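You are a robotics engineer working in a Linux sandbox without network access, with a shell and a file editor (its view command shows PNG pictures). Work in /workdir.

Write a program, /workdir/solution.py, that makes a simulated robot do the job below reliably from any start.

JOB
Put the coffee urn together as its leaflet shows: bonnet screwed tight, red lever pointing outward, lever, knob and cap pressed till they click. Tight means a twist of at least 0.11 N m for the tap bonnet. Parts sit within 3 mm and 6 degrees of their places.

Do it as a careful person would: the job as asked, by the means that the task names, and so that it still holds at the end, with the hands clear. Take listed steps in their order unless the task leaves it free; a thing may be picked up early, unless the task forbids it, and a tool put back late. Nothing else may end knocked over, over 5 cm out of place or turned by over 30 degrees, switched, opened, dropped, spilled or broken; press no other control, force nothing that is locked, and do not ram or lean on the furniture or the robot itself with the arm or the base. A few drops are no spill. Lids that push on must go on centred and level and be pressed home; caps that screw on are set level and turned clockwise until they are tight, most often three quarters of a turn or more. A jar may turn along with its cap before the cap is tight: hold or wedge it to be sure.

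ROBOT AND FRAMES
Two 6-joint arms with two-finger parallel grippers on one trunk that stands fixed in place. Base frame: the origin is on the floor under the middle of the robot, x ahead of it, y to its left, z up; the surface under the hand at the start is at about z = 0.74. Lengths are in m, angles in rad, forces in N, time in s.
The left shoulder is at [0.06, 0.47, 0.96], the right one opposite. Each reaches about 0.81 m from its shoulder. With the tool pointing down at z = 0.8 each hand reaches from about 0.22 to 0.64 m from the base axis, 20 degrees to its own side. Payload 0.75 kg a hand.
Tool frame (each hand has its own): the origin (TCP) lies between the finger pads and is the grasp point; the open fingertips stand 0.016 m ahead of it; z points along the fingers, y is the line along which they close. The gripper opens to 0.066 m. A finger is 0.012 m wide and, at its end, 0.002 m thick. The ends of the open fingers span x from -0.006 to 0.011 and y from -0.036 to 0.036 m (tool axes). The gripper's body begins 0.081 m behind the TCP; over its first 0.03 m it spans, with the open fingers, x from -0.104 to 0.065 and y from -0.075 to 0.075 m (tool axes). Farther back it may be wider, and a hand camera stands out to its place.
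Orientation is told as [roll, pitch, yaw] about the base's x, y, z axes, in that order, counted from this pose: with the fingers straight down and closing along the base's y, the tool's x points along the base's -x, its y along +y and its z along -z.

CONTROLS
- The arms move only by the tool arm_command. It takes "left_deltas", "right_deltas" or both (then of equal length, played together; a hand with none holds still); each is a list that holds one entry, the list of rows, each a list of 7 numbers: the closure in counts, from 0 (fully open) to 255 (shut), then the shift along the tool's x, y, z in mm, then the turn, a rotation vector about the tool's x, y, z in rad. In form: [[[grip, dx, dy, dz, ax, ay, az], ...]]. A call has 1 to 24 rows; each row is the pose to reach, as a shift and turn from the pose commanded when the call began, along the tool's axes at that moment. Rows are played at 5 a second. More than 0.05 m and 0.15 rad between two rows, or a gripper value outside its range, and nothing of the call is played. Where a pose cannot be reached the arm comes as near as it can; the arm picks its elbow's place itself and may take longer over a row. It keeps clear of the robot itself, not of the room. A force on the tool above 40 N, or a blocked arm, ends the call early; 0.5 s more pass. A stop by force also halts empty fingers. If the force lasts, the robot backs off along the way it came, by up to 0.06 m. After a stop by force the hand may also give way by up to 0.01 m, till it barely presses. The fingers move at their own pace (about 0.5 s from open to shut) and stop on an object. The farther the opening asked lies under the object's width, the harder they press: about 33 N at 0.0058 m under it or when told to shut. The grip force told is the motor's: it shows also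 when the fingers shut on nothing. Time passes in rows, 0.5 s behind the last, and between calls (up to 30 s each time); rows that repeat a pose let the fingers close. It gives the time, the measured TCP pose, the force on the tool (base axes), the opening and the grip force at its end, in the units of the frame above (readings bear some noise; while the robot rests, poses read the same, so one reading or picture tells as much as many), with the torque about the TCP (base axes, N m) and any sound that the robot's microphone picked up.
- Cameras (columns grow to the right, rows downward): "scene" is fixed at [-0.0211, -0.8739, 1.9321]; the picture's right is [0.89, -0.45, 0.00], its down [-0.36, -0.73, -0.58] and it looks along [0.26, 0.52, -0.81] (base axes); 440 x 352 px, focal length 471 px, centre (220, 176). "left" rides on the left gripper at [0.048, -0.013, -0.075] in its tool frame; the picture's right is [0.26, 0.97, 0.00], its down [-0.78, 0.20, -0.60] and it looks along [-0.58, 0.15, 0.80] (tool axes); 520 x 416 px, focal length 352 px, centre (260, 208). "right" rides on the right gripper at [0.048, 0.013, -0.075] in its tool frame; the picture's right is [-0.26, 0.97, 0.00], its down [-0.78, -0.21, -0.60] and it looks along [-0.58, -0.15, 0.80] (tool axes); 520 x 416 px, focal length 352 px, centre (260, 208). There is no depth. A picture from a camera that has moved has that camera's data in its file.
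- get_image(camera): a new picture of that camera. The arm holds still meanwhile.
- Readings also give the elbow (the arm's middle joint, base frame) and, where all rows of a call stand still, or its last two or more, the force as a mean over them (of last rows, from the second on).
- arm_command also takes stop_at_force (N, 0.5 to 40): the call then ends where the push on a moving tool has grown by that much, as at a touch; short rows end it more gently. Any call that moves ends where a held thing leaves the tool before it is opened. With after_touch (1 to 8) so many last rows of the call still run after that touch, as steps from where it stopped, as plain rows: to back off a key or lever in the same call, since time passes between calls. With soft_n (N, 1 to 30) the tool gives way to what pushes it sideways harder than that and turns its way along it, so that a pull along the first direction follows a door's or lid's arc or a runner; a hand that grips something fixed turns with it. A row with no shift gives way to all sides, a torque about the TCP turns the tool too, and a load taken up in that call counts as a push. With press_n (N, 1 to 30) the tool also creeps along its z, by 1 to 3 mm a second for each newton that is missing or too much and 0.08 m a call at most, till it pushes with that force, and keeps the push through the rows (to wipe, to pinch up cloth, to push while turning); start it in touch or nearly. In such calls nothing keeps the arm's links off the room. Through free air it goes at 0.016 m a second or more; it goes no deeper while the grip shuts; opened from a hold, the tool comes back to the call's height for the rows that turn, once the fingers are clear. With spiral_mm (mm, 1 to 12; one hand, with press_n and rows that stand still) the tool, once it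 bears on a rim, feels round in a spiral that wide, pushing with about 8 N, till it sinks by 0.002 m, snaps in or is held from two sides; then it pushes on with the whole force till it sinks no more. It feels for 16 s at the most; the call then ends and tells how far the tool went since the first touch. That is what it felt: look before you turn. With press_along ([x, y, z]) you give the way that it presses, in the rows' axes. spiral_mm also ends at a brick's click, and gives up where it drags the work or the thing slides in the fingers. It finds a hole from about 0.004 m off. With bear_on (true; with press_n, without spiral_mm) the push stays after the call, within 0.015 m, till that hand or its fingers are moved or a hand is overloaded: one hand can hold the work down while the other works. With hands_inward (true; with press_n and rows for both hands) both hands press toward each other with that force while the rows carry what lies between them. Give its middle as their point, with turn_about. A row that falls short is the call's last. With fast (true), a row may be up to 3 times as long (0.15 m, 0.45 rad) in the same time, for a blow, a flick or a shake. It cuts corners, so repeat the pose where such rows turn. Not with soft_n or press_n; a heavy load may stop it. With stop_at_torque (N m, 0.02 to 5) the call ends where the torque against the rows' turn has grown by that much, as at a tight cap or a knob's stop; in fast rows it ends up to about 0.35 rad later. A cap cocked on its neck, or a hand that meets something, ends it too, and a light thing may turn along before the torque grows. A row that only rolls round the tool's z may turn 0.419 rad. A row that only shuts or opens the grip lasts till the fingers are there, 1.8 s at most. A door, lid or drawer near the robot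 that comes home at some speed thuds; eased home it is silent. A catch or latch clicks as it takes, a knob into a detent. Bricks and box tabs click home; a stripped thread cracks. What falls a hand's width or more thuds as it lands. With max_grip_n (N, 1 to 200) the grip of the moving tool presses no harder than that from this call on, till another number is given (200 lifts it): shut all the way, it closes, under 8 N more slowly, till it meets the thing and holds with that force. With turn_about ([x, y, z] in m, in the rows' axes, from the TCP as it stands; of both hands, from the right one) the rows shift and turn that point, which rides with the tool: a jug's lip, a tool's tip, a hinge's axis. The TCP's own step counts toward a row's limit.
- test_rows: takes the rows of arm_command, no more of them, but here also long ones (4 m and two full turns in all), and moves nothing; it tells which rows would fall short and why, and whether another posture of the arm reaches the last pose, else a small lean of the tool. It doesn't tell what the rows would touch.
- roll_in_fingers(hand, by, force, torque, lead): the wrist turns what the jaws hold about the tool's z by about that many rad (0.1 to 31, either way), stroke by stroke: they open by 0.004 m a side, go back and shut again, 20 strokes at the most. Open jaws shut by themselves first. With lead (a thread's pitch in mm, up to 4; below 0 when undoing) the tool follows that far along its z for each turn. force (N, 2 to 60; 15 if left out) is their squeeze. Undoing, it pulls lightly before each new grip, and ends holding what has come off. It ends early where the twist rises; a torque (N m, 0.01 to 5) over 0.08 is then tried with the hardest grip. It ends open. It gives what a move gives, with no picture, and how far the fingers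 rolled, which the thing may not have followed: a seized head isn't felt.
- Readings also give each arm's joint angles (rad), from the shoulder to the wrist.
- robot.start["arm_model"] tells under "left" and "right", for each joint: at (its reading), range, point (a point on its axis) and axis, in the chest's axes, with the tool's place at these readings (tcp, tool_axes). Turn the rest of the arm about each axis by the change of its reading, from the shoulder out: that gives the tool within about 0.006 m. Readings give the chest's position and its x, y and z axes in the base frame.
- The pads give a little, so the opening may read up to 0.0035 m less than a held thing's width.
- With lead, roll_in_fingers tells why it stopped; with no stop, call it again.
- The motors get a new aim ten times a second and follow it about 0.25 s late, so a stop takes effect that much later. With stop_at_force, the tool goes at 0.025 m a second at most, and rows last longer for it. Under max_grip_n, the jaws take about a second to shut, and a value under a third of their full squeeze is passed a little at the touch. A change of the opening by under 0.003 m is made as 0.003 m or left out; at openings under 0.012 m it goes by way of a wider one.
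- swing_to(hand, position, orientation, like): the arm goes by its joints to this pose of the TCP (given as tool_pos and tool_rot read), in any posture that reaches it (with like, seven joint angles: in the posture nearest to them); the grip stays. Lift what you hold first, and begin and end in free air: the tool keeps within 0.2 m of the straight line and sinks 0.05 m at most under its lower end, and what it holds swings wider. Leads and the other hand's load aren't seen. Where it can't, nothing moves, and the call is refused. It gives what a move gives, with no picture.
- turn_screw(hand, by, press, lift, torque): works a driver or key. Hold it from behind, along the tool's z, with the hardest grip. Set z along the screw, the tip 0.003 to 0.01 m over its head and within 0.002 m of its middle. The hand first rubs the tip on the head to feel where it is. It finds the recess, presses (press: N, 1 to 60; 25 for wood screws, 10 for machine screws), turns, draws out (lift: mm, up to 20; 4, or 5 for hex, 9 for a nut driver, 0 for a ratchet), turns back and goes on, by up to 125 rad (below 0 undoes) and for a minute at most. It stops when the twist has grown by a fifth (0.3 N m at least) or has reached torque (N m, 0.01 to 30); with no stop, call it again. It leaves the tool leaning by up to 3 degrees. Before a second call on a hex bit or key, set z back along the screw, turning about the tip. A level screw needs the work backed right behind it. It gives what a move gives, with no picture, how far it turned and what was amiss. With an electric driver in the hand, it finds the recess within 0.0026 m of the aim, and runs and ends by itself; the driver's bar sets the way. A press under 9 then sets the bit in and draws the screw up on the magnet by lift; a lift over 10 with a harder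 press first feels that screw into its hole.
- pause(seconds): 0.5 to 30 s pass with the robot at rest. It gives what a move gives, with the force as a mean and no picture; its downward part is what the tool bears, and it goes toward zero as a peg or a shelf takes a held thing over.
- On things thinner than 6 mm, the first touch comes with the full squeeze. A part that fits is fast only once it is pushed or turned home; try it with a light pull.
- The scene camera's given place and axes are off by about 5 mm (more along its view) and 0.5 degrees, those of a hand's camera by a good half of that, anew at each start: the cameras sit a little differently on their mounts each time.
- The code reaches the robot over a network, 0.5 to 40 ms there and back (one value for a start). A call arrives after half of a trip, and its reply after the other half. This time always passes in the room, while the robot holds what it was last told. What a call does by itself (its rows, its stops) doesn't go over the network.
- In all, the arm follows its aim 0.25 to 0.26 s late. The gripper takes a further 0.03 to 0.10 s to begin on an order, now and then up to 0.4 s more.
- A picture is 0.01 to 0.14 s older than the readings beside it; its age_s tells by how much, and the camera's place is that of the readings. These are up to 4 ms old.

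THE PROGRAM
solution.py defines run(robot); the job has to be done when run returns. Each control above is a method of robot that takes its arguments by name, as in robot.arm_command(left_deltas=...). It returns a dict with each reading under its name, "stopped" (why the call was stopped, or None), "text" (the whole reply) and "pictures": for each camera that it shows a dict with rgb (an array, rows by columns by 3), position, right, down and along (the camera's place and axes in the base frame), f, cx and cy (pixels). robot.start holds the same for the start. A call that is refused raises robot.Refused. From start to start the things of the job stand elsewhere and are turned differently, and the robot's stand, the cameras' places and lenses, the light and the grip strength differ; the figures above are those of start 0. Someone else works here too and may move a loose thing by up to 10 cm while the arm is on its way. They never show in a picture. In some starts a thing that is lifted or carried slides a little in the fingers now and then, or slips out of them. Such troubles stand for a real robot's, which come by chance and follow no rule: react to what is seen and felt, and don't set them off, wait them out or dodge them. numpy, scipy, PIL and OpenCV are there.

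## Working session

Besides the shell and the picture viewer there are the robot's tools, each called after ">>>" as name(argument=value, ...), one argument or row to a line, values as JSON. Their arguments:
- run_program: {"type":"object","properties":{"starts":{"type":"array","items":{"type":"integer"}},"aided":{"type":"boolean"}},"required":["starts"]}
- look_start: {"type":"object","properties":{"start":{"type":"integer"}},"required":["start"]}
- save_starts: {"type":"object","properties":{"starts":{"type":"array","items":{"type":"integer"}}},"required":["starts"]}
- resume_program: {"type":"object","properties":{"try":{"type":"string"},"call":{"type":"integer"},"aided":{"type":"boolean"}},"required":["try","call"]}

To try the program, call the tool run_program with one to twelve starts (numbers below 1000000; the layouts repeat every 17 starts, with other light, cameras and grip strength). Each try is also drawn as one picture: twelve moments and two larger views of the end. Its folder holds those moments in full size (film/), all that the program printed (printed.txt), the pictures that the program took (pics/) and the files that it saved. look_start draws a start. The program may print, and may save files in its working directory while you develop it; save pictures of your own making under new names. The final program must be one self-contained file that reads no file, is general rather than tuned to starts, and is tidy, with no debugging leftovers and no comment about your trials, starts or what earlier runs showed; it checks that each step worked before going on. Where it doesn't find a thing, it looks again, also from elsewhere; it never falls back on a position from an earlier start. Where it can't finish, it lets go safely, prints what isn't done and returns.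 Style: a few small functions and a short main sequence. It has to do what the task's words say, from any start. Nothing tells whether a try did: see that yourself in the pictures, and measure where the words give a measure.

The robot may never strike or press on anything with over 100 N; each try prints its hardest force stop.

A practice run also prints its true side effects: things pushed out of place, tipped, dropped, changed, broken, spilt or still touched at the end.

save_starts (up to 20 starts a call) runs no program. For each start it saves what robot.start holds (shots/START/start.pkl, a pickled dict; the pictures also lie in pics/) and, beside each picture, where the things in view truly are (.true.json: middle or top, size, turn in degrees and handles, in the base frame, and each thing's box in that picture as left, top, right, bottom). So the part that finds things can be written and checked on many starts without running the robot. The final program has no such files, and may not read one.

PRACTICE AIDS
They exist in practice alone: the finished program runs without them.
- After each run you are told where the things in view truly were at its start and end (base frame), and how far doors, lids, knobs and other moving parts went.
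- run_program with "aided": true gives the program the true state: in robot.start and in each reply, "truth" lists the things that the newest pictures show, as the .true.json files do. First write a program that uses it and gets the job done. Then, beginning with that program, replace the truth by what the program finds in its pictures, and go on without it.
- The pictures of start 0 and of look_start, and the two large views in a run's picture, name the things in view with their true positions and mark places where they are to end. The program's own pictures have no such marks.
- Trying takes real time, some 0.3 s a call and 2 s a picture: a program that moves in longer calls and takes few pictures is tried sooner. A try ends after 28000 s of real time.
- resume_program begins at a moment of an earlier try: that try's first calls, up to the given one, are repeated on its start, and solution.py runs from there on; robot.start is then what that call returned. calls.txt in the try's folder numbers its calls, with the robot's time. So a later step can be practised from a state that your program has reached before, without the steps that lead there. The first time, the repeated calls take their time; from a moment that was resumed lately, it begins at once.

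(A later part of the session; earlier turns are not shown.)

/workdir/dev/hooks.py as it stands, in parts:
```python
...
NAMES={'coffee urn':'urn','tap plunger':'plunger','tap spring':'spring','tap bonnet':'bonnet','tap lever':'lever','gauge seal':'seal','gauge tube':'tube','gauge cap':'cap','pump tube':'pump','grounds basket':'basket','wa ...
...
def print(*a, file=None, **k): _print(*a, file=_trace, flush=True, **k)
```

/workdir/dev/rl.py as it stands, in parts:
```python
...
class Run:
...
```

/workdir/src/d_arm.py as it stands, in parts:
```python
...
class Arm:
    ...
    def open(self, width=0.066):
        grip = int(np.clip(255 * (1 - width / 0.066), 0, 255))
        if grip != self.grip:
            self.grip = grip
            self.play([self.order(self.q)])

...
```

```bash
cd /workdir/runs; grep -v "  fit" 022_start75/trace.txt | cut -c1-220 | head -120
```

```text
STOCK t46/79 03:27:24 missing [] []
== plunger t46/79 03:27:24
 route right c0.6 tilt 20 None
  expect urn v16 0.59
  expect plunger v17 0.70
  expect plunger v18 0.71
 grip w5.9 g29.5
  hold err [ 1.7  1.0 -1.4] lean 0/0 w5.7
  hold err [ 1.5  0.9 -1.7] lean 1/0 w5.7
 lowered r left [0.3 0.5 3.4] F [-0.2 -0.1  3.0]
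 engaged h45.4 lat [0.7 0.9]
  push r 2 left [0.2 0.4 3.3] F [ 1.7  3.9 10.7] w5.7
  push r 5 left [0.4 0.6 3.3] F [-0.2  0.1 11.2] w5.7
  push r 5 left [0.4 0.7 3.3] F [ 0.2 -0.9 11.0] w5.7
  expect urn v23 0.61
  expect plunger v23 0.74
 INSPECT plunger True 0.16 d[-0.2 -0.1 -0.4] lean 0.2 yaw 0 fast False TRUE v23 d[-1.0 -0.4  0.5] tilt 0 yaw -126 urn [559.0 -19.0] -92.0 0
== spring t189/79 03:29:09
 route right c0.7 tilt 20 None
  expect urn v25 0.63
  expect spring v26 0.38
  expect spring v27 0.46
 grip w12.7 g5.8
  hold err [ 0.8  1.1 -1.7] lean 1/1 w12.7
  hold err [ 0.6  0.9 -2.7] lean 0/1 w12.7
 lowered r left [ 0.5 -1.2 -1.4] F [ 3.4  3.5 -1.7]
 engaged h76.0 lat [ 0.5 -1.3]
  expect urn v32 0.62
  expect spring v32 0.51
 INSPECT spring True 0.83 d[-1.4 -0.2 -2.1] lean 1.5 yaw 0 fast False TRUE v32 d[-1.0 -0.4  0.3] tilt 0 yaw -162 urn [559.0 -19.0] -92.0 0
== bonnet t256/79 03:30:29
 route right c0.6 tilt 20 None
  expect urn v34 0.61
  expect bonnet v35 0.64
  expect bonnet v36 0.62
 grip w36.7 g18.0
  hold err [ 0.9  0.4 -0.8] lean 1/2 w36.7
  hold err [ 0.7  0.3 -1.0] lean 1/2 w36.7
 lowered r left [ 1.1  2.0 11.2] F [0.6 1.5 0.0]
 engaged h77.2 lat [1.1 2.2]
  expect bonnet v40 0.29
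  follow h76.2 at [428.2 -15.4] TRUE v40 d[-4.0 -1.5  9.2] tilt 10 yaw -
 grip w36.4 g18.6
  MOVED bonnet v40->v41 [  0.0   1.0 -10.0] to [430.0 -12.0 820.0] tilt 16
  expect bonnet v41 0.20
bonnet: the bonnet is not where it was
STOCK t389/423 03:35:33 missing [] ["bonnet off 366 fallen True {'name': 'tap bonnet', 'centre': [0.43, -0.012, 0.82], 'size': [0.038, 0.038, 0.034], 'yaw': 146.0, 'tilt': 15, 'foot_top_z': [0.797, 0.844], 'view': 55}"]
== bonnet t389/423 03:35:33
  TEXT 454.1 None ["right hand out of reach, approached as far as the arm can: row 19 (row 19: the arm would meet the robot's body; short by 0.012 m and 0.087 rad)"]
  expect bonnet v57 0.41
 EXAM bonnet v57 q0.41 lean 86/15 at [ 195.0 -305.0  757.0] err [-235.0 -293.0  -63.0] tv57
  expect urn v60 0.62
  expect bonnet v60 0.46
 INSPECT bonnet True 1.23 d[-0.8 -1.3  0.0] lean 7.4 yaw 0 fast False TRUE v60 d[-3.9 -2.5 -0.8] tilt 15 yaw -122 urn [559.0 -19.0] -92.0 0
  expect urn v62 0.62
  expect bonnet v62 0.48
 INSPECT bonnet True 1.26 d[-0.9 -1.5 -0.0] lean 7.6 yaw 0 fast False TRUE v62 d[-3.9 -2.5 -0.8] tilt 15 yaw -122 urn [559.0 -19.0] -92.0 0
 AGAIN
 grip w36.1 g18.4
  MOVED plunger v62->v63 [-6.0 -2.0 54.0] to [421.0 -17.0 873.0] tilt 15
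  MOVED spring v62->v63 [-6.0 -5.0 54.0] to [420.0 -19.0 878.0] tilt 14
  hold err [ 0.7  1.3 -1.7] lean 0/6 w36.1
 lowered r left [2.3 0.6 9.9] F [1.3 2.1 1.3]
 engaged h75.9 lat [2.4 0.7]
  MOVED plunger v63->v64 [  5.0   2.0 -46.0] to [426.0 -15.0 827.0] tilt 0
  MOVED spring v63->v64 [  6.0   4.0 -46.0] to [426.0 -15.0 832.0] tilt 2
  expect bonnet v64 0.22
bonnet: the bonnet is not where it was
STOCK t573/605 03:40:51 missing [] ["bonnet off 71 fallen False {'name': 'tap bonnet', 'centre': [0.431, -0.015, 0.829], 'size': [0.038, 0.038, 0.034], 'yaw': 108.0, 'tilt': 14, 'foot_top_z': [0.806, 0.852], 'view': 78}"
== bonnet t573/605 03:40:51
  expect bonnet v81 0.15
 EXAM bonnet v81 q0.15 lean 177/14 at [471.0  41.0 758.0] err [ 40.0  56.0 -71.0] tv81
  expect urn v84 0.60
  expect bonnet v84 0.49
 INSPECT bonnet True 1.18 d[-0.6 -0.6  3.4] lean 6.1 yaw -0 fast False TRUE v84 d[-6.0 -0.5  8.2] tilt 14 yaw -160 urn [558.0 -20.0] -92.0 0
  expect urn v86 0.60
  expect bonnet v86 0.44
 INSPECT bonnet True 1.18 d[-0.7 -0.7  3.4] lean 5.6 yaw -0 fast False TRUE v86 d[-6.0 -0.5  8.2] tilt 14 yaw -160 urn [558.0 -20.0] -92.0 0
 AGAIN
 grip w36.1 g18.1
  expect bonnet v87 0.35
  follow h67.4 at [430.2 -16.8] TRUE v87 d[-4.1  1.5  9.2] tilt 12 yaw -
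 grip w36.7 g15.8
  expect bonnet v88 0.35
  follow h66.0 at [426.2 -16.6] TRUE v88 d[-0.1  1.7  8.2] tilt 6 yaw 11
 grip w36.3 g18.5
  expect bonnet v89 0.40
  follow h66.5 at [425.0 -16.3] TRUE v89 d[0.9 0.7 8.2] tilt 6 yaw 64 ur
 grip w36.5 g16.7
  TEXT 703.0 stopped in row 3 (right hand): the force on the tool passed its limit at 40 N (the readings are from after the stop); the commanded pose is now the measured one ['stopped in row 3 (right hand): the force on 
bonnet: the right arm was stopped: stopped in row 3 (right hand): the force on the tool passed its limit at 40 N (the readings are from after the stop); the commanded pose is now the measured one
  MOVED plunger v89->v90 [-90.0 -42.0 -72.0] to [338.0 -56.0 755.0] tilt 89
  MOVED spring v89->v90 [-87.0 -38.0 -77.0] to [342.0 -52.0 755.0] tilt 89
  MOVED bonnet v89->v90 [-87.0 -35.0 -71.0] to [337.0 -51.0 758.0] tilt 90
  MOVED plunger v90->v91 [26.0 23.0  2.0] to [364.0 -33.0 757.0] tilt 90
  MOVED spring v90->v91 [19.0 15.0  1.0] to [361.0 -37.0 756.0] tilt 91
  MOVED bonnet v90->v91 [29.0 15.0  1.0] to [366.0 -36.0 759.0] tilt 91
  MOVED plunger v91->v92 [-23.0   0.0  -1.0] to [341.0 -33.0 756.0] tilt 89
  MOVED spring v91->v92 [-16.0   1.0  -1.0] to [345.0 -36.0 755.0] tilt 89
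  MOVED bonnet v91->v92 [-21.0   6.0  -1.0] to [345.0 -30.0 758.0] tilt 90
  MOVED plunger v92->v93 [ 10.0 -22.0   0.0] to [351.0 -55.0 756.0] tilt 89
  MOVED spring v92->v93 [  6.0 -14.0   0.0] to [351.0 -50.0 755.0] tilt 89
  MOVED bonnet v92->v93 [  2.0 -23.0   0.0] to [347.0 -53.0 758.0] tilt 90
  MOVED plunger v93->v94 [15.0  6.0  0.0] to [366.0 -49.0 756.0] tilt 89
  MOVED spring v93->v94 [9.0 2.0 0.0] to [360.0 -48.0 755.0] tilt 89
  MOVED bonnet v93->v94 [16.0  0.0  0.0] to [363.0 -53.0 758.0] tilt 90
  MOVED plunger v94->v95 [-21.0  14.0  -1.0] to [345.0 -35.0 755.0] tilt 97
  MOVED spring v94->v95 [-15.0   7.0  -1.0] to [345.0 -41.0 754.0] tilt 98
  MOVED bonnet v94->v95 [-15.0  16.0   1.0] to [348.0 -37.0 759.0] tilt 91
  MOVED plunger v95->v96 [ -8.0 -11.0   0.0] to [337.0 -46.0 755.0] tilt 100
  MOVED spring v95->v96 [-4.0 -8.0 -1.0] to [341.0 -49.0 753.0] tilt 100
  MOVED bonnet v95->v96 [-8.0 -7.0  0.0] to [340.0 -44.0 759.0] tilt 91
  MOVED plunger v96->v97 [21.0 -9.0 -1.0] to [358.0 -55.0 754.0] tilt 99
  MOVED spring v96->v97 [13.0 -3.0  0.0] to [354.0 -52.0 753.0] tilt 99
  MOVED bonnet v96->v97 [ 15.0 -13.0  -1.0] to [355.0 -57.0 758.0] tilt 90
  MOVED plunger v97->v98 [-6.0  7.0  0.0] to [352.0 -48.0 754.0] tilt 98
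  MOVED spring v97->v98 [-5.0  0.0  0.0] to [349.0 -52.0 753.0] tilt 97
  MOVED bonnet v97->v98 [-2.0  7.0  0.0] to [353.0 -50.0 758.0] tilt 90
  MOVED plunger v99->v100 [-7.0 -9.0  0.0] to [342.0 -59.0 754.0] tilt 99
  MOVED spring v99->v100 [-2.0 -7.0  0.0] to [346.0 -61.0 753.0] tilt 99
```

```bash
cd /workdir/runs; grep -v "  fit" 022_start77/trace.txt | cut -c1-220 | awk '/== spreader/{f=1} f' | head -60; echo ------; grep -v "  fit" 022_start71/trace.txt | cut -c1-220 | awk '/== knob/{f=1} f' | head -50
```

```text
== spreader t1230/993 03:52:11
 route left c1.0 tilt 30 None
  expect urn v149 0.67
  expect spreader v150 0.68
  expect spreader v151 0.58
 grip w22.8 g33.0
  hold err [-0.6 -1.2  1.7] lean 1/1 w22.8
  hold err [-0.2 -1.3  1.0] lean 0/0 w22.8
 lowered l left [ 0.1  0.3 22.8] F [ 3.4 -3.1  0.3]
 engaged h177.8 lat [0.1 0.4]
  push l 2 left [-0.5  0.6 20.6] F [ 3.8 -3.9  0.6] w22.8
  push l 2 left [-0.6  0.9 20.4] F [ 3.8 -3.6  1.4] w22.8
  push l 4 left [-3.3  3.6 14.6] F [-6.4  6.9 -1.5] w22.8
  push l 1 left [-1.8  2.5 15.8] F [-7.6  7.6 -1.0] w22.8
  push l 5 left [-2.3  3.0 10.8] F [-0.6  0.5  0.4] w22.8
  push l 2 left [-1.0  2.2  9.6] F [-3.0  3.7  0.9] w22.8
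  push l 3 left [-1.3  2.7  2.5] F [-5.9  7.3 -0.6] w22.8
  push l 0 left [0.9 0.8 2.6] F [-1.1  0.3  2.3] w22.8
  push l 3 left [ 2.1 -0.1  0.6] F [ 6.0 -5.0  9.8] w22.8
  expect urn v156 0.60
  expect spreader v156 0.63
 INSPECT spreader True 0.11 d[-0.2 -0.2  0.1] lean 0.6 yaw -0 fast False TRUE v156 d[-1.1  1.0 -0.5] tilt 0 yaw 106 urn [535.0  -2.0] -103.0 0
== lid t1239/1315 03:54:04
 route left c1.0 tilt 40 None
  expect urn v158 0.64
  expect lid v159 0.71
  expect lid v160 0.70
 grip w39.4 g33.1
  hold err [-0.2 -0.9  1.1] lean 2/1 w39.4
  hold err [-0.7 -0.7  1.2] lean 1/1 w39.4
 lowered l left [ 0.2 -0.1  7.8] F [-1.0  1.4  1.4]
 engaged h171.5 lat [ 0.2 -0.1]
  push l 2 left [0.1 0.2 7.6] F [-2.5  1.3  5.1] w39.4
  push l 5 left [0.1 0.2 7.6] F [ 2.3 -2.8 10.2] w39.4
  push l 5 left [-1.1  1.3  3.2] F [-1.5  2.1  6.5] w39.4
  push l 2 left [-0.5  1.0  2.6] F [-2.8  3.9  6.5] w39.4
  push l 4 left [-0.2  0.9  2.5] F [-4.4  5.1 10.3] w39.4
  push l 5 left [-0.1  0.8  2.5] F [ 0.0  0.3 12.1] w39.4
lid: the left arm cannot look at the urn
STOCK t1414/1446 03:57:15 missing ['lid'] []
== lid t1414/1446 03:57:15
lid: the left arm cannot look at the urn
STOCK t1502/1535 03:58:52 missing ['lid'] []
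== lid t1502/1535 03:58:52
lid: the left arm cannot look at the urn
STOCK t1592/1626 04:00:27 missing ['lid'] []
== lid t1592/1626 04:00:27
lid: the left arm cannot look at the urn
STOCK t1680/1712 04:02:00 missing ['lid'] []
== lid t1680/1712 04:02:00
lid: the left arm cannot look at the urn
STOCK t1768/1801 04:03:34 missing ['lid'] []
== lid t1768/1801 04:03:34
lid: the left arm cannot look at the urn
STOCK t1857/1891 04:05:12 missing ['lid'] []
== lid t1857/1891 04:05:12
lid: the left arm cannot look at the urn
STOCK t1947/1979 04:06:44 missing ['lid'] []
== lid t1947/1979 04:06:44
lid: the left arm cannot look at the urn
------
== knob t1014/1195 03:51:33
 route left c1.7 tilt 50 None
  expect urn v144 0.65
  jump l True [ 56.3  41.3  50.0 -17.0  39.5  16.0] [   0.2    4.1  139.7 -109.9  -51.1   46.1] None
  expect knob v145 0.81
  expect knob v146 0.49
 grip w34.3 g26.3
  jump l False [  9.7  18.6 144.5 -84.1 -46.1  20.9] [ 52.9  44.7  29.4 -10.8  55.0   7.6] None
  hold err [-0.1 -0.4  5.7] lean 1/1 w34.3
knob: the knob has shifted in the fingers
  jump l False [ 52.8  56.2  21.3 -11.1  53.4   8.2] [ 69.5  20.4 100.0 109.8 -44.8 -83.2] None
  hold err [-0.7 -1.5  6.1] lean 1/1 w34.3
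 lowered l left [ 0.5 -1.9 10.3] F [ 0.6 -0.7  1.8]
  jump l True [ 73.1  34.2 107.9  90.7 -42.2 -53.4] [ -5.7 -41.9 125.7  18.9  78.3 -54.8] None
STOCK t1284/1318 03:53:51 missing [] ["knob off 333 fallen False {'name': 'sight knob', 'centre': [0.382, 0.039, 0.754], 'size': [0.036, 0.036, 0.029], 'yaw': -28.0, 'tilt': 0, 'foot_top_z': [0.74, 0.769], 'view': 163}"]
== knob t1284/1318 03:53:51
  expect knob v166 0.52
 EXAM knob v166 q0.52 lean 1/0 at [383.0  38.0 755.0] err [ 1.0 -1.0  1.0] tv166
 route right c0.5 tilt 20 None
  expect urn v169 0.65
  expect knob v170 0.41
  expect knob v171 0.33
 grip w34.7 g26.1
  hold err [ 2.5 -1.1 -1.1] lean 1/1 w34.7
  hold err [ 2.6 -0.9 -1.2] lean 1/1 w34.7
 lowered r left [ 0.7 -0.2 13.8] F [0.0 1.0 1.3]
  hold err [ 2.7 -0.9 -1.8] lean 0/1 w34.7
 lowered r left [-0.9 -0.4 15.1] F [-8.2 -6.0 -3.1]
 lowered r left [ 0.7 -0.1 13.9] F [6.1 4.8 4.7]
 lowered r left [-0.3 -0.4  6.8] F [-2.4 -2.6 -0.7]
 engaged h199.9 lat [-0.1 -0.4]
  push r 2 left [-0.3 -0.5  6.9] F [ 0.0 -0.6  0.0] w34.7
  push r 5 left [-0.7 -1.2  6.7] F [2.0 1.8 4.7] w34.7
  push r 8 left [-1.9 -2.3  6.8] F [-2.9 -3.0  4.7] w34.7
  push r 11 left [-2.3 -3.0  6.7] F [-4.5 -4.2  8.9] w34.7
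  push r 14 left [-2.8 -3.6  6.7] F [-2.1 -2.4 10.8] w34.7
  push r 17 left [-3.1 -4.1  6.7] F [ 0.9  0.0 15.1] w34.7
  TEXT 1443.3 None ['heard: snap']
  push r 20 left [-3.2 -4.6  5.5] F [ 0.0 -1.0 14.5] w34.7
  expect urn v176 0.50
  expect knob v176 0.64
 INSPECT knob True 0.15 d[0.3 0.0 0.3] lean 0.3 yaw 0 fast True TRUE v176 d[0.9 0.2 0.3] tilt 0 yaw 51 urn [534.0 -87.0] -74.0 0
The urn is assembled.
END t1461/1456 03:57:42
```

```bash
cd /workdir/runs; for d in 022_*; do echo $d; grep -v "  fit" $d/trace.txt | awk '/== bonnet/{f=1} /== lever/{f=0} f' | grep -E "hold err|lowered|engaged|follow|screwed" | head -7 | cut -c1-170;  grep screwed $d/trace.txt | cut -c1-200; done
```

```text
022_start68
  hold err [-4.6  0.9  3.4] lean 1/1 w37.0
  hold err [-4.2  0.6  3.2] lean 1/1 w37.0
 lowered r left [0.2 1.4 5.3] F [-2.1 -3.3  5.0]
 engaged h71.3 lat [0.3 1.5]
  follow h70.0 at [388.6 -34.9] TRUE v41 d[-0.4  0.4  6.2] tilt 0 yaw -6
  follow h69.5 at [388.5 -35.2] TRUE v42 d[-0.4  0.4  6.2] tilt 0 yaw -1
  follow h69.3 at [388.7 -35.1] TRUE v43 d[-0.6  1.4  5.2] tilt 0 yaw -1
 screwed h62.4 [ 0 -3 -2 -5 -1 -4 -5  0  2 -2  1  1  4  0  1  5  5  1  2  6  9 12 25] True
022_start69
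  hold err [-7.1  0.9  4.0] lean 1/1 w37.1
  hold err [-7.8  1.3  4.1] lean 1/2 w37.1
 lowered r left [0.5 0.6 5.6] F [-2.4 -4.9  0.0]
 engaged h71.6 lat [0.5 0.7]
  follow h70.3 at [432.1 -42.9] TRUE v41 d[-0.9 -0.7  6.2] tilt 0 yaw 12
  follow h69.9 at [432.3 -43.2] TRUE v42 d[-1.9 -0.8  6.2] tilt 0 yaw 68
  follow h70.3 at [431.3 -43.8] TRUE v43 d[-0.9 -0.7  5.2] tilt 0 yaw 17
 screwed h62.9 [ -1   2  -1  -3   4  -1  -2  -1   1  -3   2   6   2   0   0   5   2   0   1   8   1  41 -12 -13  38] True
022_start71
  hold err [ 5.0 -0.1 -0.5] lean 1/1 w37.1
  hold err [ 4.0 -0.5 -0.7] lean 1/1 w37.1
 lowered r left [-0.2 -0.2  4.2] F [-2.5 -1.8  3.9]
 engaged h70.2 lat [-0.2 -0.2]
  follow h69.3 at [ 414.6 -125.0] TRUE v40 d[-1.1 -0.7  6.2] tilt 0 yaw 13
  follow h69.4 at [ 414.0 -125.6] TRUE v41 d[-0.7  1.1  6.2] tilt 0 yaw 81
  follow h69.6 at [ 413.0 -126.5] TRUE v42 d[-1.0  0.2  5.2] tilt 0 yaw 30
 screwed h63.3 [-4 -5 -4 -6 -7 -3 -5 -7 -5 -1 -2  0 -2  3  1  2  0 -2 -2 -3 15 46] True
022_start72
  hold err [ 5.3 -2.9  1.0] lean 0/1 w37.1
  hold err [ 4.8 -1.8  1.3] lean 0/0 w37.1
 lowered r left [0.9 0.2 4.3] F [-0.2 -3.4 -1.1]
 engaged h70.3 lat [0.9 0.2]
  follow h69.7 at [409.4  46.2] TRUE v41 d[-1.5 -0.6  6.2] tilt 0 yaw -9
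  follow h69.6 at [408.8  45.7] TRUE v42 d[-1.5 -0.6  6.2] tilt 0 yaw -1
  follow h69.2 at [408.8  44.9] TRUE v43 d[-0.5  0.5  5.2] tilt 0 yaw 16
 screwed h64.7 [ -5  -2  -1 -11  -6  -4  -2  -6  -6  -5   6   6   6   0   5   7   5   1   3   5   7  31  20] True
022_start73
  hold err [-4.4  0.2  4.8] lean 0/1 w36.8
  hold err [-4.1  0.4  5.6] lean 1/1 w36.8
 lowered r left [0.7 0.4 4.5] F [-0.3  0.5  6.2]
 engaged h70.5 lat [0.7 0.5]
  follow h69.9 at [427.2  33.3] TRUE v40 d[-0.9  0.3  6.2] tilt 0 yaw -1
  follow h69.4 at [427.2  32.9] TRUE v41 d[-0.9  0.3  6.2] tilt 0 yaw 17
  follow h68.9 at [426.6  32.4] TRUE v42 d[0.0 0.3 5.2] tilt 0 yaw 126 u
 screwed h64.4 [ 2 -5 -4 -3 -3 -7 -4 -5 -1 -3 -1  1  3 -2 -1 -4 -3  1 -1 -2 10 25] True
022_start74
  hold err [ 3.8 -1.0  1.4] lean 0/2 w36.8
  hold err [ 3.9 -1.3  1.0] lean 0/2 w36.8
 lowered r left [ 0.1 -0.1  4.5] F [0.1 0.0 4.2]
 engaged h70.6 lat [0.1 0.0]
  follow h68.9 at [402.3 -66.9] TRUE v40 d[-0.4  0.4  6.2] tilt 0 yaw -1
  follow h68.4 at [402.8 -66.8] TRUE v41 d[-0.4  0.4  6.2] tilt 0 yaw -1
  follow h68.1 at [402.6 -66.7] TRUE v42 d[-0.4  0.4  5.2] tilt 0 yaw 13
 screwed h61.1 [-5 -2  3 -6  0  3  1  2  0 -1  0 -1  2  2  3 -1  1  6  2  0  8 13 10  4  4  1  8  3 18 18] True
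022_start75
  hold err [ 0.9  0.4 -0.8] lean 1/2 w36.7
  hold err [ 0.7  0.3 -1.0] lean 1/2 w36.7
 lowered r left [ 1.1  2.0 11.2] F [0.6 1.5 0.0]
 engaged h77.2 lat [1.1 2.2]
  follow h76.2 at [428.2 -15.4] TRUE v40 d[-4.0 -1.5  9.2] tilt 10 yaw -
  hold err [ 0.7  1.3 -1.7] lean 0/6 w36.1
 lowered r left [2.3 0.6 9.9] F [1.3 2.1 1.3]
022_start77
  hold err [-0.0  0.3  6.4] lean 0/0 w36.2
  hold err [-0.1  0.6  5.9] lean 1/0 w36.2
 lowered r left [-0.5 -0.2  5.1] F [-1.9 -2.8  1.4]
 engaged h71.1 lat [-0.5 -0.2]
  follow h70.2 at [415.6  44.3] TRUE v61 d[-1.5 -1.0  6.2] tilt 0 yaw -1
  follow h69.9 at [415.2  43.2] TRUE v62 d[-0.9  0.2  6.2] tilt 0 yaw -6
  follow h69.3 at [414.5  42.4] TRUE v63 d[0.1 0.5 5.2] tilt 0 yaw -117 
 screwed h64.9 [-12 -11  -3  -4  -2  -9 -10  -3  -1   9  -1   4   8   6   5   1   3   8   7   6  12] True
```

```bash
cd /workdir/dev; cat rl.py; grep -n "v3[3-9]\|v4[01]" ../runs/022_start75/trace.txt | grep fit | cut -c1-160; cat mv.py
```

```text
from off import *
load('defg')
class Run:
    def __init__(s,name):
        s.dir=sorted(glob.glob(f'/workdir/runs/{name}*'))[-1];s.L=pickle.load(open(s.dir+'/log.pkl','rb'));s.cache={}
    def arm(s,n):
        a=Arm.__new__(Arm);c=s.L['cal'][n];a.name=n;a.side=1 if n=='left' else -1;a.zero=c['zero'];a.shift=c['shift'];a.mount=Pose(*c['mount']);a.table_colour=c['table_colour'];a.held=None;return a
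    def view(s,i):
        if i not in s.cache:
            d=s.L['views'][i];a=s.arm(d['arm']);a.q=d['q'];a.width=d['width']
            v=View(a,dict(d,rgb=cv2.imdecode(d['jpg'],1)));v.truth={NAMES.get(t['name'],t['name']):t for t in d['truth'] or []};v.index=i;s.cache[i]=v
        return s.cache[i]
    def body(s,d):
        b=Body(d['name'],Pose(*d['pose']),{k:Pose(*v) for k,v in d['pieces'].items()});b.covariance=d['cov'];return b
    def fit(s,i):
        f=s.L['fits'][i];return s.view(f['view']),s.body(f['before']),s.body(f['after']),[s.body(o) for o in f['others']],f
    def show(s,i,size=390,which='after',full=False):
        v,b0,b1,o,f=s.fit(i);b=b1 if which=='after' else b0
        if full or 'urn' in b.pieces: im=cv2.resize(overlay(v,[b],o),(size,size*4//5),interpolation=cv2.INTER_AREA)
        else:
            P=b.edges(v,o)[0];P=P if len(P) else b.pose.p[None];c=(P.max(0)+P.min(0))/2;im=overlay(v,[b],o,c,max(.018,.6*norm(P.max(0)-P.min(0))),size)
        return im,f"{i} {f['tag'][-8:]} {list(b.pieces)[-1]} {f['quality']:.2f}"
    def raw(s,i,size=390): return cv2.resize(gam(s.view(i).rgb)[::-1,::-1],(size,size*4//5),interpolation=cv2.INTER_AREA),f'v{i}'
if __name__=='__main__':
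    r=Run(sys.argv[1]);A=sys.argv[2:];size=520 if len(A)<=3 else 390 if len(A)<=8 else 310
    o=[r.raw(int(a[1:]),size) if a[0]=='v' else r.show(int(a[1:]),size,full=True) if a[0]=='F' else r.show(int(a[1:]),size,'before') if a[0]=='b' else r.show(int(a),size) for a in A]
    sheet([x[0] for x in o],'/workdir/view/a.png',min(len(A),1560//size),[x[1] for x in o])
81:  fit72 v34 scout pot+handles q0.61 d [-0.0  0.0 -0.1  0.1  0.0 -0.0]
83:  fit73 v34 scout tap+plunger q0.66 d [-0.1  0.1  0.1  0.0 -0.0 -0.0]
84:  fit74 v35 locate* bonnet q0.64 d [0.2 0.3 0.7 0.4 0.6 0.0]
85:  fit75 v35 locate* bonnet q0.65 d [-0.2  0.4  0.6  0.4  1.8  0.0]
87:  fit76 v36 locate* bonnet q0.64 d [-0.1  0.0  0.1 -0.1  0.8  0.0]
88:  fit77 v36 locate* bonnet q0.64 d [-0.4 -0.2  0.2 -0.7  1.3  0.0]
91:  fit78 v37 watch* pot+handles q0.62 d [ 6.4 -2.4 -1.6  0.2 -0.3  0.5]
92:  fit79 v37 watch* pot+handles q0.62 d [ 7.7 -3.5 -2.3  0.2 -0.4  0.6]
93:  fit80 v38 check_hold* bonnet q0.48 d [ 0.1 -0.5  1.1 -0.4  0.6  0.4]
94:  fit81 v38 check_hold* bonnet q0.52 d [ 0.4 -0.3  1.0 -0.5  0.5  0.6]
96:  fit82 v39 check_hold* bonnet q0.52 d [-0.1  0.0  0.1 -0.3  0.2  0.2]
97:  fit83 v39 check_hold* bonnet q0.52 d [-0.0  0.0  0.1 -0.3  0.2  0.2]
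99:  fit84 v39 glance tap+plunger q0.73 d [ 0.2 -0.0 -0.2 -0.0 -0.0  0.0]
102:  fit85 v40 follow bonnet q0.29 d [ 1.5 -0.9 -1.0 -0.0  0.0 -0.0]
107:  fit86 v41 follow bonnet q0.20 d [ 0.7  0.8 -0.8  0.0 -0.0 -0.0]
from rl import *
r=Run(sys.argv[1]);t0,t1=float(sys.argv[2]),float(sys.argv[3])
np.set_printoptions(precision=1,suppress=True,linewidth=200,floatmode='fixed')
for m in r.L['moves']:
    if t0<m['t']<t1:
        a=r.arm(m['arm']);p=a.pose_at(m['q']);tip=p.out(FINGERTIP);aim=a.pose_at(m['aims'][-1]).out(FINGERTIP)
        print(f"{m['t']:.1f} {m['arm'][0]} n{len(m['aims'])} tip",tip*1000,'aim-',(aim-tip)*1000,f"w{m['w']*1000:.1f} g{m['g']:.0f} F",np.array(m['F']),m['held'] or '')
```

```bash
cd /workdir/dev; python3 mv.py 022_start75 290 345 | cut -c1-150; python3 rl.py 022_start75 83 85 86
```

```text
291.6 r n6 tip [432.5 -12.6 991.0] aim- [-1.8  0.1 23.6] w36.7 g18 F [ 7.2 11.5  3.0] bonnet
293.7 r n6 tip [433.1 -14.3 891.0] aim- [0.2 3.0 5.0] w36.7 g18 F [1.0 1.0 1.2] bonnet
295.5 r n5 tip [432.1 -13.8 869.5] aim- [ 2.2  4.7 16.6] w36.7 g18 F [ 1.3  2.5 -0.9] bonnet
297.1 r n4 tip [432.0 -12.4 869.8] aim- [ 2.2  3.7 16.4] w36.7 g18 F [-0.9 -0.9 -1.9] bonnet
298.7 r n4 tip [430.9 -14.6 863.4] aim- [ 3.5  5.8 19.4] w36.7 g18 F [ 1.9  3.8 -0.8] bonnet
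300.0 r n4 tip [430.4 -13.5 864.0] aim- [ 4.2  5.2 19.6] w36.7 g18 F [-1.3 -1.2 -1.3] bonnet
301.5 r n4 tip [432.2 -14.3 865.5] aim- [ 2.5  5.9 18.3] w36.7 g18 F [-0.8 -2.6 -0.7] bonnet
302.8 r n4 tip [431.5 -12.1 865.2] aim- [ 2.9  3.8 18.3] w36.7 g18 F [ 1.2  1.1 -1.0] bonnet
304.1 r n4 tip [432.6 -12.8 861.4] aim- [ 1.7  4.3 18.1] w36.7 g18 F [ 4.5  6.1 -1.0] bonnet
305.7 r n4 tip [430.9 -13.6 857.2] aim- [ 3.4  5.2 18.4] w36.7 g18 F [0.7 0.1 0.5] bonnet
307.0 r n4 tip [431.7 -12.3 855.2] aim- [ 2.7  4.0 16.3] w36.7 g18 F [ 1.7  3.1 -0.1] bonnet
308.4 r n4 tip [431.0 -13.2 852.1] aim- [ 3.4  4.9 17.3] w36.7 g18 F [ 0.3 -0.7 -1.1] bonnet
309.8 r n4 tip [432.0 -13.0 849.9] aim- [ 2.5  4.8 16.5] w36.7 g18 F [-1.5 -3.2 -0.8] bonnet
311.1 r n4 tip [432.6 -11.2 848.8] aim- [ 1.9  3.1 15.4] w36.7 g18 F [ 0.4  1.0 -0.2] bonnet
312.5 r n4 tip [431.7 -11.5 848.2] aim- [ 2.9  3.4 14.8] w36.7 g18 F [-1.4 -2.1 -0.9] bonnet
313.8 r n4 tip [431.1 -12.8 844.6] aim- [ 3.4  4.7 17.8] w36.7 g18 F [ 0.8  1.3 -0.9] bonnet
315.1 r n4 tip [431.7 -12.5 840.7] aim- [ 2.9  4.5 18.1] w36.7 g18 F [ 4.1  7.1 -0.6] bonnet
316.5 r n4 tip [430.0 -13.4 835.6] aim- [ 4.7  5.5 19.4] w36.5 g18 F [-2.3 -2.8 -1.4] bonnet
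317.8 r n4 tip [431.8 -12.5 833.1] aim- [ 2.9  4.7 16.7] w36.5 g18 F [-0.4  1.3 -0.2] bonnet
319.2 r n4 tip [432.2 -12.9 828.8] aim- [ 2.5  5.2 18.5] w36.5 g18 F [ 0.7  0.6 -0.6] bonnet
320.5 r n4 tip [434.0 -10.8 829.6] aim- [ 0.8  3.2 13.4] w36.5 g18 F [1.9 3.4 0.4] bonnet
321.8 r n4 tip [432.8 -10.6 829.7] aim- [ 2.1  3.0 14.1] w36.5 g18 F [0.6 1.5 0.0] bonnet
324.6 r n11 tip [427.4 -14.2 824.6] aim- [-0.5  2.6  5.3] w36.4 g17 F [-4.6 -7.3  2.5] bonnet
325.5 r n2 tip [427.6 -14.3 824.9] aim- [ 2.9  5.0 17.1] w36.4 g17 F [-0.2 -0.2 -0.8] bonnet
326.8 r n1 tip [427.7 -14.2 825.1] aim- [ 2.9  4.7 17.2] w52.4 g0 F [ 0.0 -2.1 -0.7] 
329.5 r n11 tip [431.2 -10.7 832.9] aim- [ 2.7  4.9 22.7] w52.4 g0 F [ 5.3  7.4 -2.2] 
331.0 r n4 tip [432.4 -13.5 831.2] aim- [ 2.7  6.4 16.2] w52.4 g0 F [-1.6 -1.5 -0.4] 
332.4 r n4 tip [433.2 -13.4 830.8] aim- [ 1.7  6.6 16.4] w52.4 g0 F [ 0.1 -1.4 -1.3] 
333.8 r n4 tip [432.7 -14.1 828.0] aim- [ 1.8  7.7 19.0] w52.4 g0 F [ 2.0  2.4 -1.5] 
335.1 r n4 tip [431.7 -12.2 830.6] aim- [ 2.5  6.2 17.0] w52.4 g0 F [-0.5 -0.7 -1.0] 
336.4 r n4 tip [429.3  -8.7 831.3] aim- [ 4.9  2.8 16.6] w36.4 g19 F [2.0 3.6 0.2] 
339.2 r n11 tip [429.9 -12.8 829.3] aim- [-2.3  1.4  0.2] w36.1 g17 F [-2.3 -4.4  5.7] bonnet
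340.1 r n2 tip [430.0 -12.8 829.5] aim- [ 2.0  5.8 17.5] w36.1 g17 F [-2.0 -4.8 -0.6] bonnet
340.9 r n1 tip [429.8 -12.1 830.5] aim- [ 2.3  5.1 16.7] w53.0 g0 F [-3.5 -5.3 -0.7] 
343.8 r n11 tip [432.1  -8.4 832.2] aim- [ 2.5  2.8 23.0] w53.0 g0 F [ 4.8  7.4 -1.8] 
```

View /workdir/view/a.png

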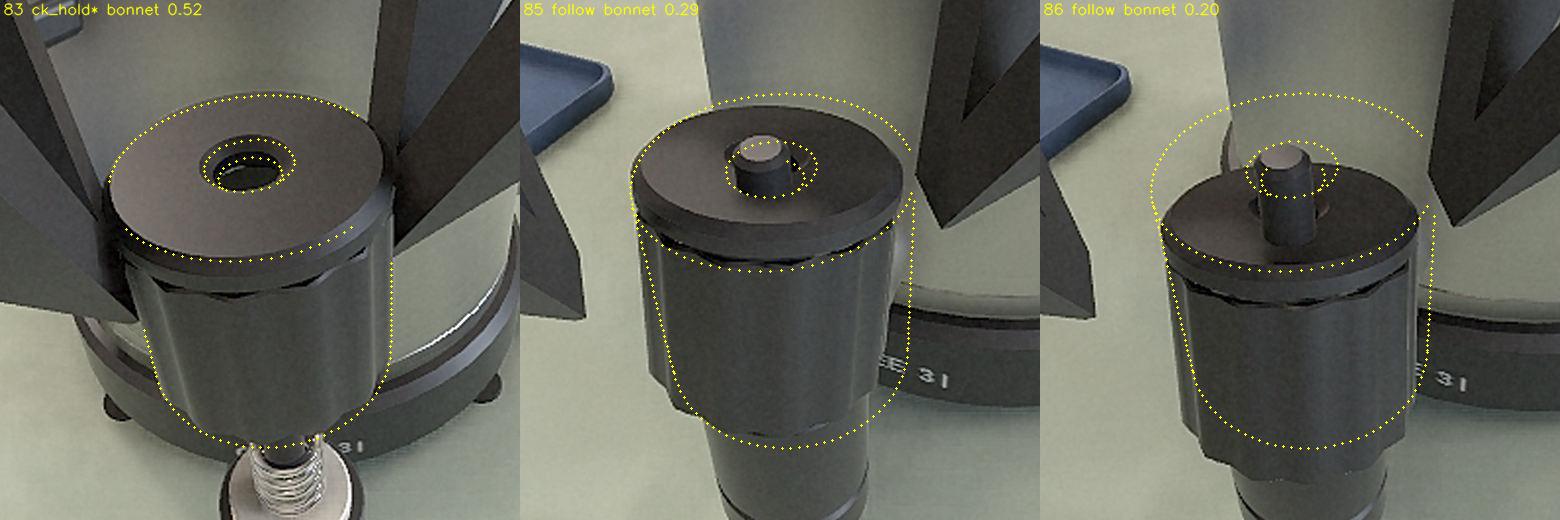

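```bash
cd /workdir/dev; cat > t27.py <<'E'
# true rotation of the bonnet per stroke vs. measured twist
from rl import *
import re
for d in sorted(glob.glob(f'/workdir/runs/{sys.argv[1]}*')):
    r=Run(d.split('/')[-1]); F=[f for f in r.L['fits'] if f['tag']=='follow']
    if len(F)<10: continue
    ys=[]
    for i in [F[0]['view']-1]+[f['view'] for f in F]+[F[-1]['view']+k for k in (1,2)]:
        T={NAMES.get(t['name']):t for t in r.L['views'][i]['truth'] or []}
        if 'bonnet' in T and 'urn' in T: ys.append((T['bonnet']['yaw']-T['urn']['yaw']))
        else: ys.append(np.nan)
    dy=(-np.diff(ys)+180)%360-180
    tw=[l for l in open(d+'/trace.txt') if 'screwed' in l][-1]
    print(d[-7:],'turned',' '.join(f'{x:.0f}' for x in dy),'sum',np.nansum(dy)); print('       ',tw.strip())
    M=[m for m in r.L['moves'] if len(m['aims'])==11 and m['held']=='bonnet']
    print('        Tz',' '.join(f"{m['T'][2]*100:.0f}" for m in M[-12:]),' w',' '.join(f"{m['w']*1000:.1f}" for m in M[-6:]),' g',' '.join(f"{m['g']:.0f}" for m in M[-6:]))
E
python3 t27.py 022
```

```text
start68 turned 23 52 52 54 51 52 53 52 51 54 54 52 51 51 52 52 51 52 53 51 52 13 0 0 sum 1078.0
        screwed h62.4 [ 0 -3 -2 -5 -1 -4 -5  0  2 -2  1  1  4  0  1  5  5  1  2  6  9 12 25] True
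        Tz 9 9 1 2 9 6 4 6 9 20 12 18  w 36.6 37.0 37.0 36.0 36.3 37.0  g 19 18 18 19 17 20
start69 turned 17 53 51 52 51 53 51 48 52 52 51 51 52 51 52 52 53 51 52 51 52 42 0 0 0 0 sum 1090.0
        screwed h62.9 [ -1   2  -1  -3   4  -1  -2  -1   1  -3   2   6   2   0   0   5   2   0   1   8   1  41 -12 -13  38] True
        Tz 3 7 11 5 3 5 9 8 42 -3 0 40  w 36.7 37.1 36.1 34.1 34.1 36.1  g 18 18 17 18 18 17
start71 turned 27 52 51 54 53 52 52 53 52 53 51 53 52 51 52 52 52 52 52 53 51 10 0 sum 1080.0
        screwed h63.3 [-4 -5 -4 -6 -7 -3 -5 -7 -5 -1 -2  0 -2  3  1  2  0 -2 -2 -3 15 46] True
        Tz 8 6 7 3 9 13 6 4 6 3 22 49  w 37.1 37.1 36.3 36.7 37.1 36.3  g 18 18 18 18 18 17
start72 turned 28 52 52 53 53 51 52 53 53 51 52 52 52 51 52 52 51 52 54 50 51 28 -1 0 sum 1094.0
        screwed h64.7 [ -5  -2  -1 -11  -6  -4  -2  -6  -6  -5   6   6   6   0   5   7   5   1   3   5   7  31  20] True
        Tz 5 9 9 12 11 14 10 13 6 11 44 26  w 36.4 36.4 37.1 36.7 35.7 36.7  g 17 18 19 18 19 18
start73 turned 31 53 52 50 53 53 53 51 52 52 47 53 51 52 52 55 52 46 53 52 52 17 0 sum 1082.0
        screwed h64.4 [ 2 -5 -4 -3 -3 -7 -4 -5 -1 -3 -1  1  3 -2 -1 -4 -3  1 -1 -2 10 25] True
        Tz 6 9 7 6 9 8 6 7 9 8 16 36  w 37.1 36.2 35.8 36.8 36.8 35.5  g 18 16 19 17 17 17
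start74 turned 21 53 51 51 53 52 52 49 53 52 49 52 52 51 51 53 53 51 51 52 51 24 1 0 0 -1 0 1 0 0 0 sum 1078.0
        screwed h61.1 [-5 -2  3 -6  0  3  1  2  0 -1  0 -1  2  2  3 -1  1  6  2  0  8 13 10  4  4  1  8  3 18 18] True
        Tz 9 10 13 21 30 25 24 19 26 17 22 22  w 30.9 30.9 30.9 30.9 37.0 37.0  g 18 17 16 16 17 17
start77 turned 31 53 52 53 52 54 53 53 51 51 53 51 52 52 51 51 53 51 52 51 52 0 sum 1072.0
        screwed h64.9 [-12 -11  -3  -4  -2  -9 -10  -3  -1   9  -1   4   8   6   5   1   3   8   7   6  12] True
        Tz 15 13 14 20 15 15 13 14 17 16 17 27  w 36.5 36.5 37.0 37.0 36.0 36.7  g 17 18 19 19 19 18
```

```bash
cd /workdir/dev; grep -v "  fit" ../runs/022_start74/trace.txt | awk '/== bonnet/{f=1} /== lever/{f=0} f' | grep -E "follow|grip" | tail -24 | cut -c1-120; grep "follow bonnet" ../runs/022_start74/trace.txt | tail -10 | cut -c1-100
```

```text
  follow h63.6 at [402.4 -67.7] TRUE v57 d[-0.9 -1.4  1.2] tilt 0 yaw 84
 grip w36.0 g17.1
  follow h62.4 at [403.8 -67.9] TRUE v58 d[-0.9 -1.4  1.2] tilt 0 yaw 33
 grip w36.7 g17.6
  follow h61.8 at [404.1 -67.5] TRUE v59 d[-0.4  0.4  0.2] tilt 0 yaw -1
 grip w37.1 g17.3
  follow h62.8 at [402.5 -67.6] TRUE v60 d[-0.4  0.4  0.2] tilt 0 yaw -7
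 grip w36.7 g17.0
  follow h61.8 at [403.3 -68.1] TRUE v61 d[-0.4  0.4  0.2] tilt 0 yaw -9
 grip w36.0 g17.3
  follow h62.0 at [402.6 -68.8] TRUE v62 d[-1.0 -0.4  0.2] tilt 0 yaw -9
 grip w36.0 g17.2
  follow h62.0 at [401.1 -70.6] TRUE v63 d[-1.7 -0.2  0.2] tilt 0 yaw -9
 grip w36.0 g17.3
  follow h62.0 at [399.5 -73.2] TRUE v64 d[-1.3 -1.0  0.2] tilt 0 yaw -9
 grip w36.0 g17.5
  follow h62.2 at [398.1 -74.9] TRUE v65 d[-1.3  0.0  0.2] tilt 0 yaw -9
 grip w36.0 g17.8
  follow h61.9 at [396.2 -77.1] TRUE v66 d[-1.0  1.3  0.2] tilt 0 yaw -9
 grip w36.0 g17.2
  follow h63.2 at [393.2 -79.3] TRUE v67 d[-1.5 -0.6  0.2] tilt 0 yaw -9
 grip w36.1 g17.4
  follow h62.8 at [393.4 -78.9] TRUE v68 d[-1.5 -0.6  0.2] tilt 0 yaw -9
 grip w36.1 g17.1
  fit104 v59 follow bonnet q0.50 d [ 0.3  0.4 -2.2 -0.0 -0.1  0.0]
  fit105 v60 follow bonnet q0.49 d [-1.6 -0.0 -1.2  0.0  0.2 -0.0]
  fit106 v61 follow bonnet q0.50 d [ 0.8 -0.5 -2.2  0.0  0.1 -0.0]
  fit107 v62 follow bonnet q0.49 d [-0.8 -0.8 -2.0 -0.0  0.1  0.0]
  fit108 v63 follow bonnet q0.52 d [-1.4 -1.8 -2.0 -0.1  0.1  0.0]
  fit109 v64 follow bonnet q0.50 d [-1.6 -2.6 -2.0 -0.1  0.1  0.0]
  fit110 v65 follow bonnet q0.49 d [-1.4 -1.7 -1.8 -0.0  0.1  0.0]
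  fit111 v66 follow bonnet q0.49 d [-1.8 -2.2 -2.1 -0.1  0.1  0.0]
  fit112 v67 follow bonnet q0.48 d [-3.1 -2.2 -0.8  0.0  0.1 -0.0]
  fit113 v68 follow bonnet q0.45 d [ 0.2  0.4 -1.2 -0.0  0.1  0.0]
```

```bash
cd /workdir/runs; for d in 022_*; do echo $d; grep -v "  fit" $d/trace.txt | grep -E "^[a-z]+:|STOCK|AGAIN|TAMP|EXAM|jump . False|TEXT" | grep -v snap | cut -c1-200 | head -12; done; grep -h INSPECT 022_*/trace.txt | awk '{k=$2; if($4>m[k])m[k]=$4} END{for(k in m)print k,m[k]}'; grep -h "INSPECT lid" 022_*/trace.txt | cut -c1-150
```

```text
022_start68
STOCK t47/80 03:27:09 missing [] []
 TAMP
  jump l False [-23.4  -2.1 155.2 -93.7 -44.3  34.8] [ 51.6  42.8  43.9 -15.8  46.4  20.8] None
022_start69
STOCK t47/80 03:26:50 missing [] []
 TAMP
  jump l False [ 29.4  -1.4 151.1 -46.2 -24.2  29.4] [46.2 43.4 31.1  0.6 55.0 -0.3] None
  jump l False [ 27.7  10.4 130.2  72.1 -19.7 -53.8] [46.1 43.5 31.2 -0.3 54.4  0.5] None
  jump l False [-20.5  -3.4 155.0 -98.6 -49.4  37.9] [45.9 54.3 22.3  1.1 52.1 -1.0] None
022_start71
STOCK t48/81 03:27:17 missing [] []
  jump l False [ 56.2  -3.8 133.5  97.5 -21.2 -85.1] [ 52.6  54.8  21.8 -11.0  52.4   7.9] None
  jump l False [ 39.4   9.1 114.5 109.9 -34.7 -88.7] [ 52.7  55.6  20.2 -10.9  52.9   7.9] None
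 AGAIN
  jump l False [  9.7  18.6 144.5 -84.1 -46.1  20.9] [ 52.9  44.7  29.4 -10.8  55.0   7.6] None
knob: the knob has shifted in the fingers
  jump l False [ 52.8  56.2  21.3 -11.1  53.4   8.2] [ 69.5  20.4 100.0 109.8 -44.8 -83.2] None
STOCK t1284/1318 03:53:51 missing [] ["knob off 333 fallen False {'name': 'sight knob', 'centre': [0.382, 0.039, 0.754], 'size': [0.036, 0.036, 0.029], 'yaw': -28.0, 'tilt': 0, 'foot_top_z': [0.74, 0.
 EXAM knob v166 q0.52 lean 1/0 at [383.0  38.0 755.0] err [ 1.0 -1.0  1.0] tv166
022_start72
STOCK t48/81 03:27:43 missing [] []
022_start73
STOCK t46/79 03:27:45 missing [] []
022_start74
STOCK t46/79 03:27:32 missing [] []
 AGAIN
  jump l False [ 36.8  -3.2 130.3 109.7 -16.1 -98.9] [51.1 51.2 28.5 -4.0 50.5  2.0] None
022_start75
STOCK t46/79 03:27:24 missing [] []
bonnet: the bonnet is not where it was
STOCK t389/423 03:35:33 missing [] ["bonnet off 366 fallen True {'name': 'tap bonnet', 'centre': [0.43, -0.012, 0.82], 'size': [0.038, 0.038, 0.034], 'yaw': 146.0, 'tilt': 15, 'foot_top_z': [0.797, 0.
  TEXT 454.1 None ["right hand out of reach, approached as far as the arm can: row 19 (row 19: the arm would meet the robot's body; short by 0.012 m and 0.087 rad)"]
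 EXAM bonnet v57 q0.41 lean 86/15 at [ 195.0 -305.0  757.0] err [-235.0 -293.0  -63.0] tv57
 AGAIN
bonnet: the bonnet is not where it was
STOCK t573/605 03:40:51 missing [] ["bonnet off 71 fallen False {'name': 'tap bonnet', 'centre': [0.431, -0.015, 0.829], 'size': [0.038, 0.038, 0.034], 'yaw': 108.0, 'tilt': 14, 'foot_top_z': [0.806, 
 EXAM bonnet v81 q0.15 lean 177/14 at [471.0  41.0 758.0] err [ 40.0  56.0 -71.0] tv81
 AGAIN
  TEXT 703.0 stopped in row 3 (right hand): the force on the tool passed its limit at 40 N (the readings are from after the stop); the commanded pose is now the measured one ['stopped in row 3 (right 
bonnet: the right arm was stopped: stopped in row 3 (right hand): the force on the tool passed its limit at 40 N (the readings are from after the stop); the commanded pose is now the measured one
022_start77
STOCK t49/82 03:27:40 missing [] []
spring: the spring is not where it was
STOCK t258/292 03:31:30 missing [] []
 EXAM spring v43 q0.51 lean 3/0 at [ 362.0 -340.0  752.0] err [1.0 0.0 0.0] tv43
 TAMP
lid: the left arm cannot look at the urn
STOCK t1414/1446 03:57:15 missing ['lid'] []
lid: the left arm cannot look at the urn
STOCK t1502/1535 03:58:52 missing ['lid'] []
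lid: the left arm cannot look at the urn
STOCK t1592/1626 04:00:27 missing ['lid'] []
lid: the left arm cannot look at the urn
basket 0.33
cap 0.53
lid 1.77
spreader 0.30
pump 0.57
tube 0.64
plunger 0.29
knob 0.19
seal 3.33
lever 0.69
spring 0.83
bonnet 15.54
 INSPECT lid True 0.68 d[-0.6  0.1 -1.9] lean 0.5 yaw -0 fast False TRUE v145 d[-0.8 -0.5  0.1] tilt 0 yaw -135 urn [521.0 -56.0] -95.0 0
 INSPECT lid True 0.61 d[-0.1  0.5 -1.8] lean 0.2 yaw -0 fast False TRUE v143 d[-0.1  0.0  0.1] tilt 0 yaw -35 urn [568.0 -57.0] -92.0 0
 INSPECT lid True 1.77 d[-1.5  3.3  3.9] lean 2.8 yaw 0 fast False TRUE v139 d[-1.7  2.0  4.1] tilt 3 yaw -51 urn [534.0 -87.0] -74.0 0
 INSPECT lid True 0.31 d[-0.1  0.4 -0.8] lean 0.4 yaw 0 fast False TRUE v142 d[-0.1  0.5  0.1] tilt 0 yaw -48 urn [534.0 -87.0] -74.0 0
 INSPECT lid True 0.54 d[ 0.7  0.4 -1.4] lean 0.2 yaw -0 fast False TRUE v138 d[-0.1  1.0  0.1] tilt 0 yaw 56 urn [534.0  40.0] -92.0 0
 INSPECT lid True 0.32 d[-0.1 -0.8 -0.5] lean 0.1 yaw -0 fast False TRUE v136 d[-0.1 -1.0  0.1] tilt 0 yaw -170 urn [560.0  20.0] -92.0 0
 INSPECT lid True 0.68 d[-0.2  0.1 -2.0] lean 0.1 yaw 0 fast False TRUE v148 d[ 0.3 -0.4  0.1] tilt 0 yaw -30 urn [522.0 -85.0] -93.0 0
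```

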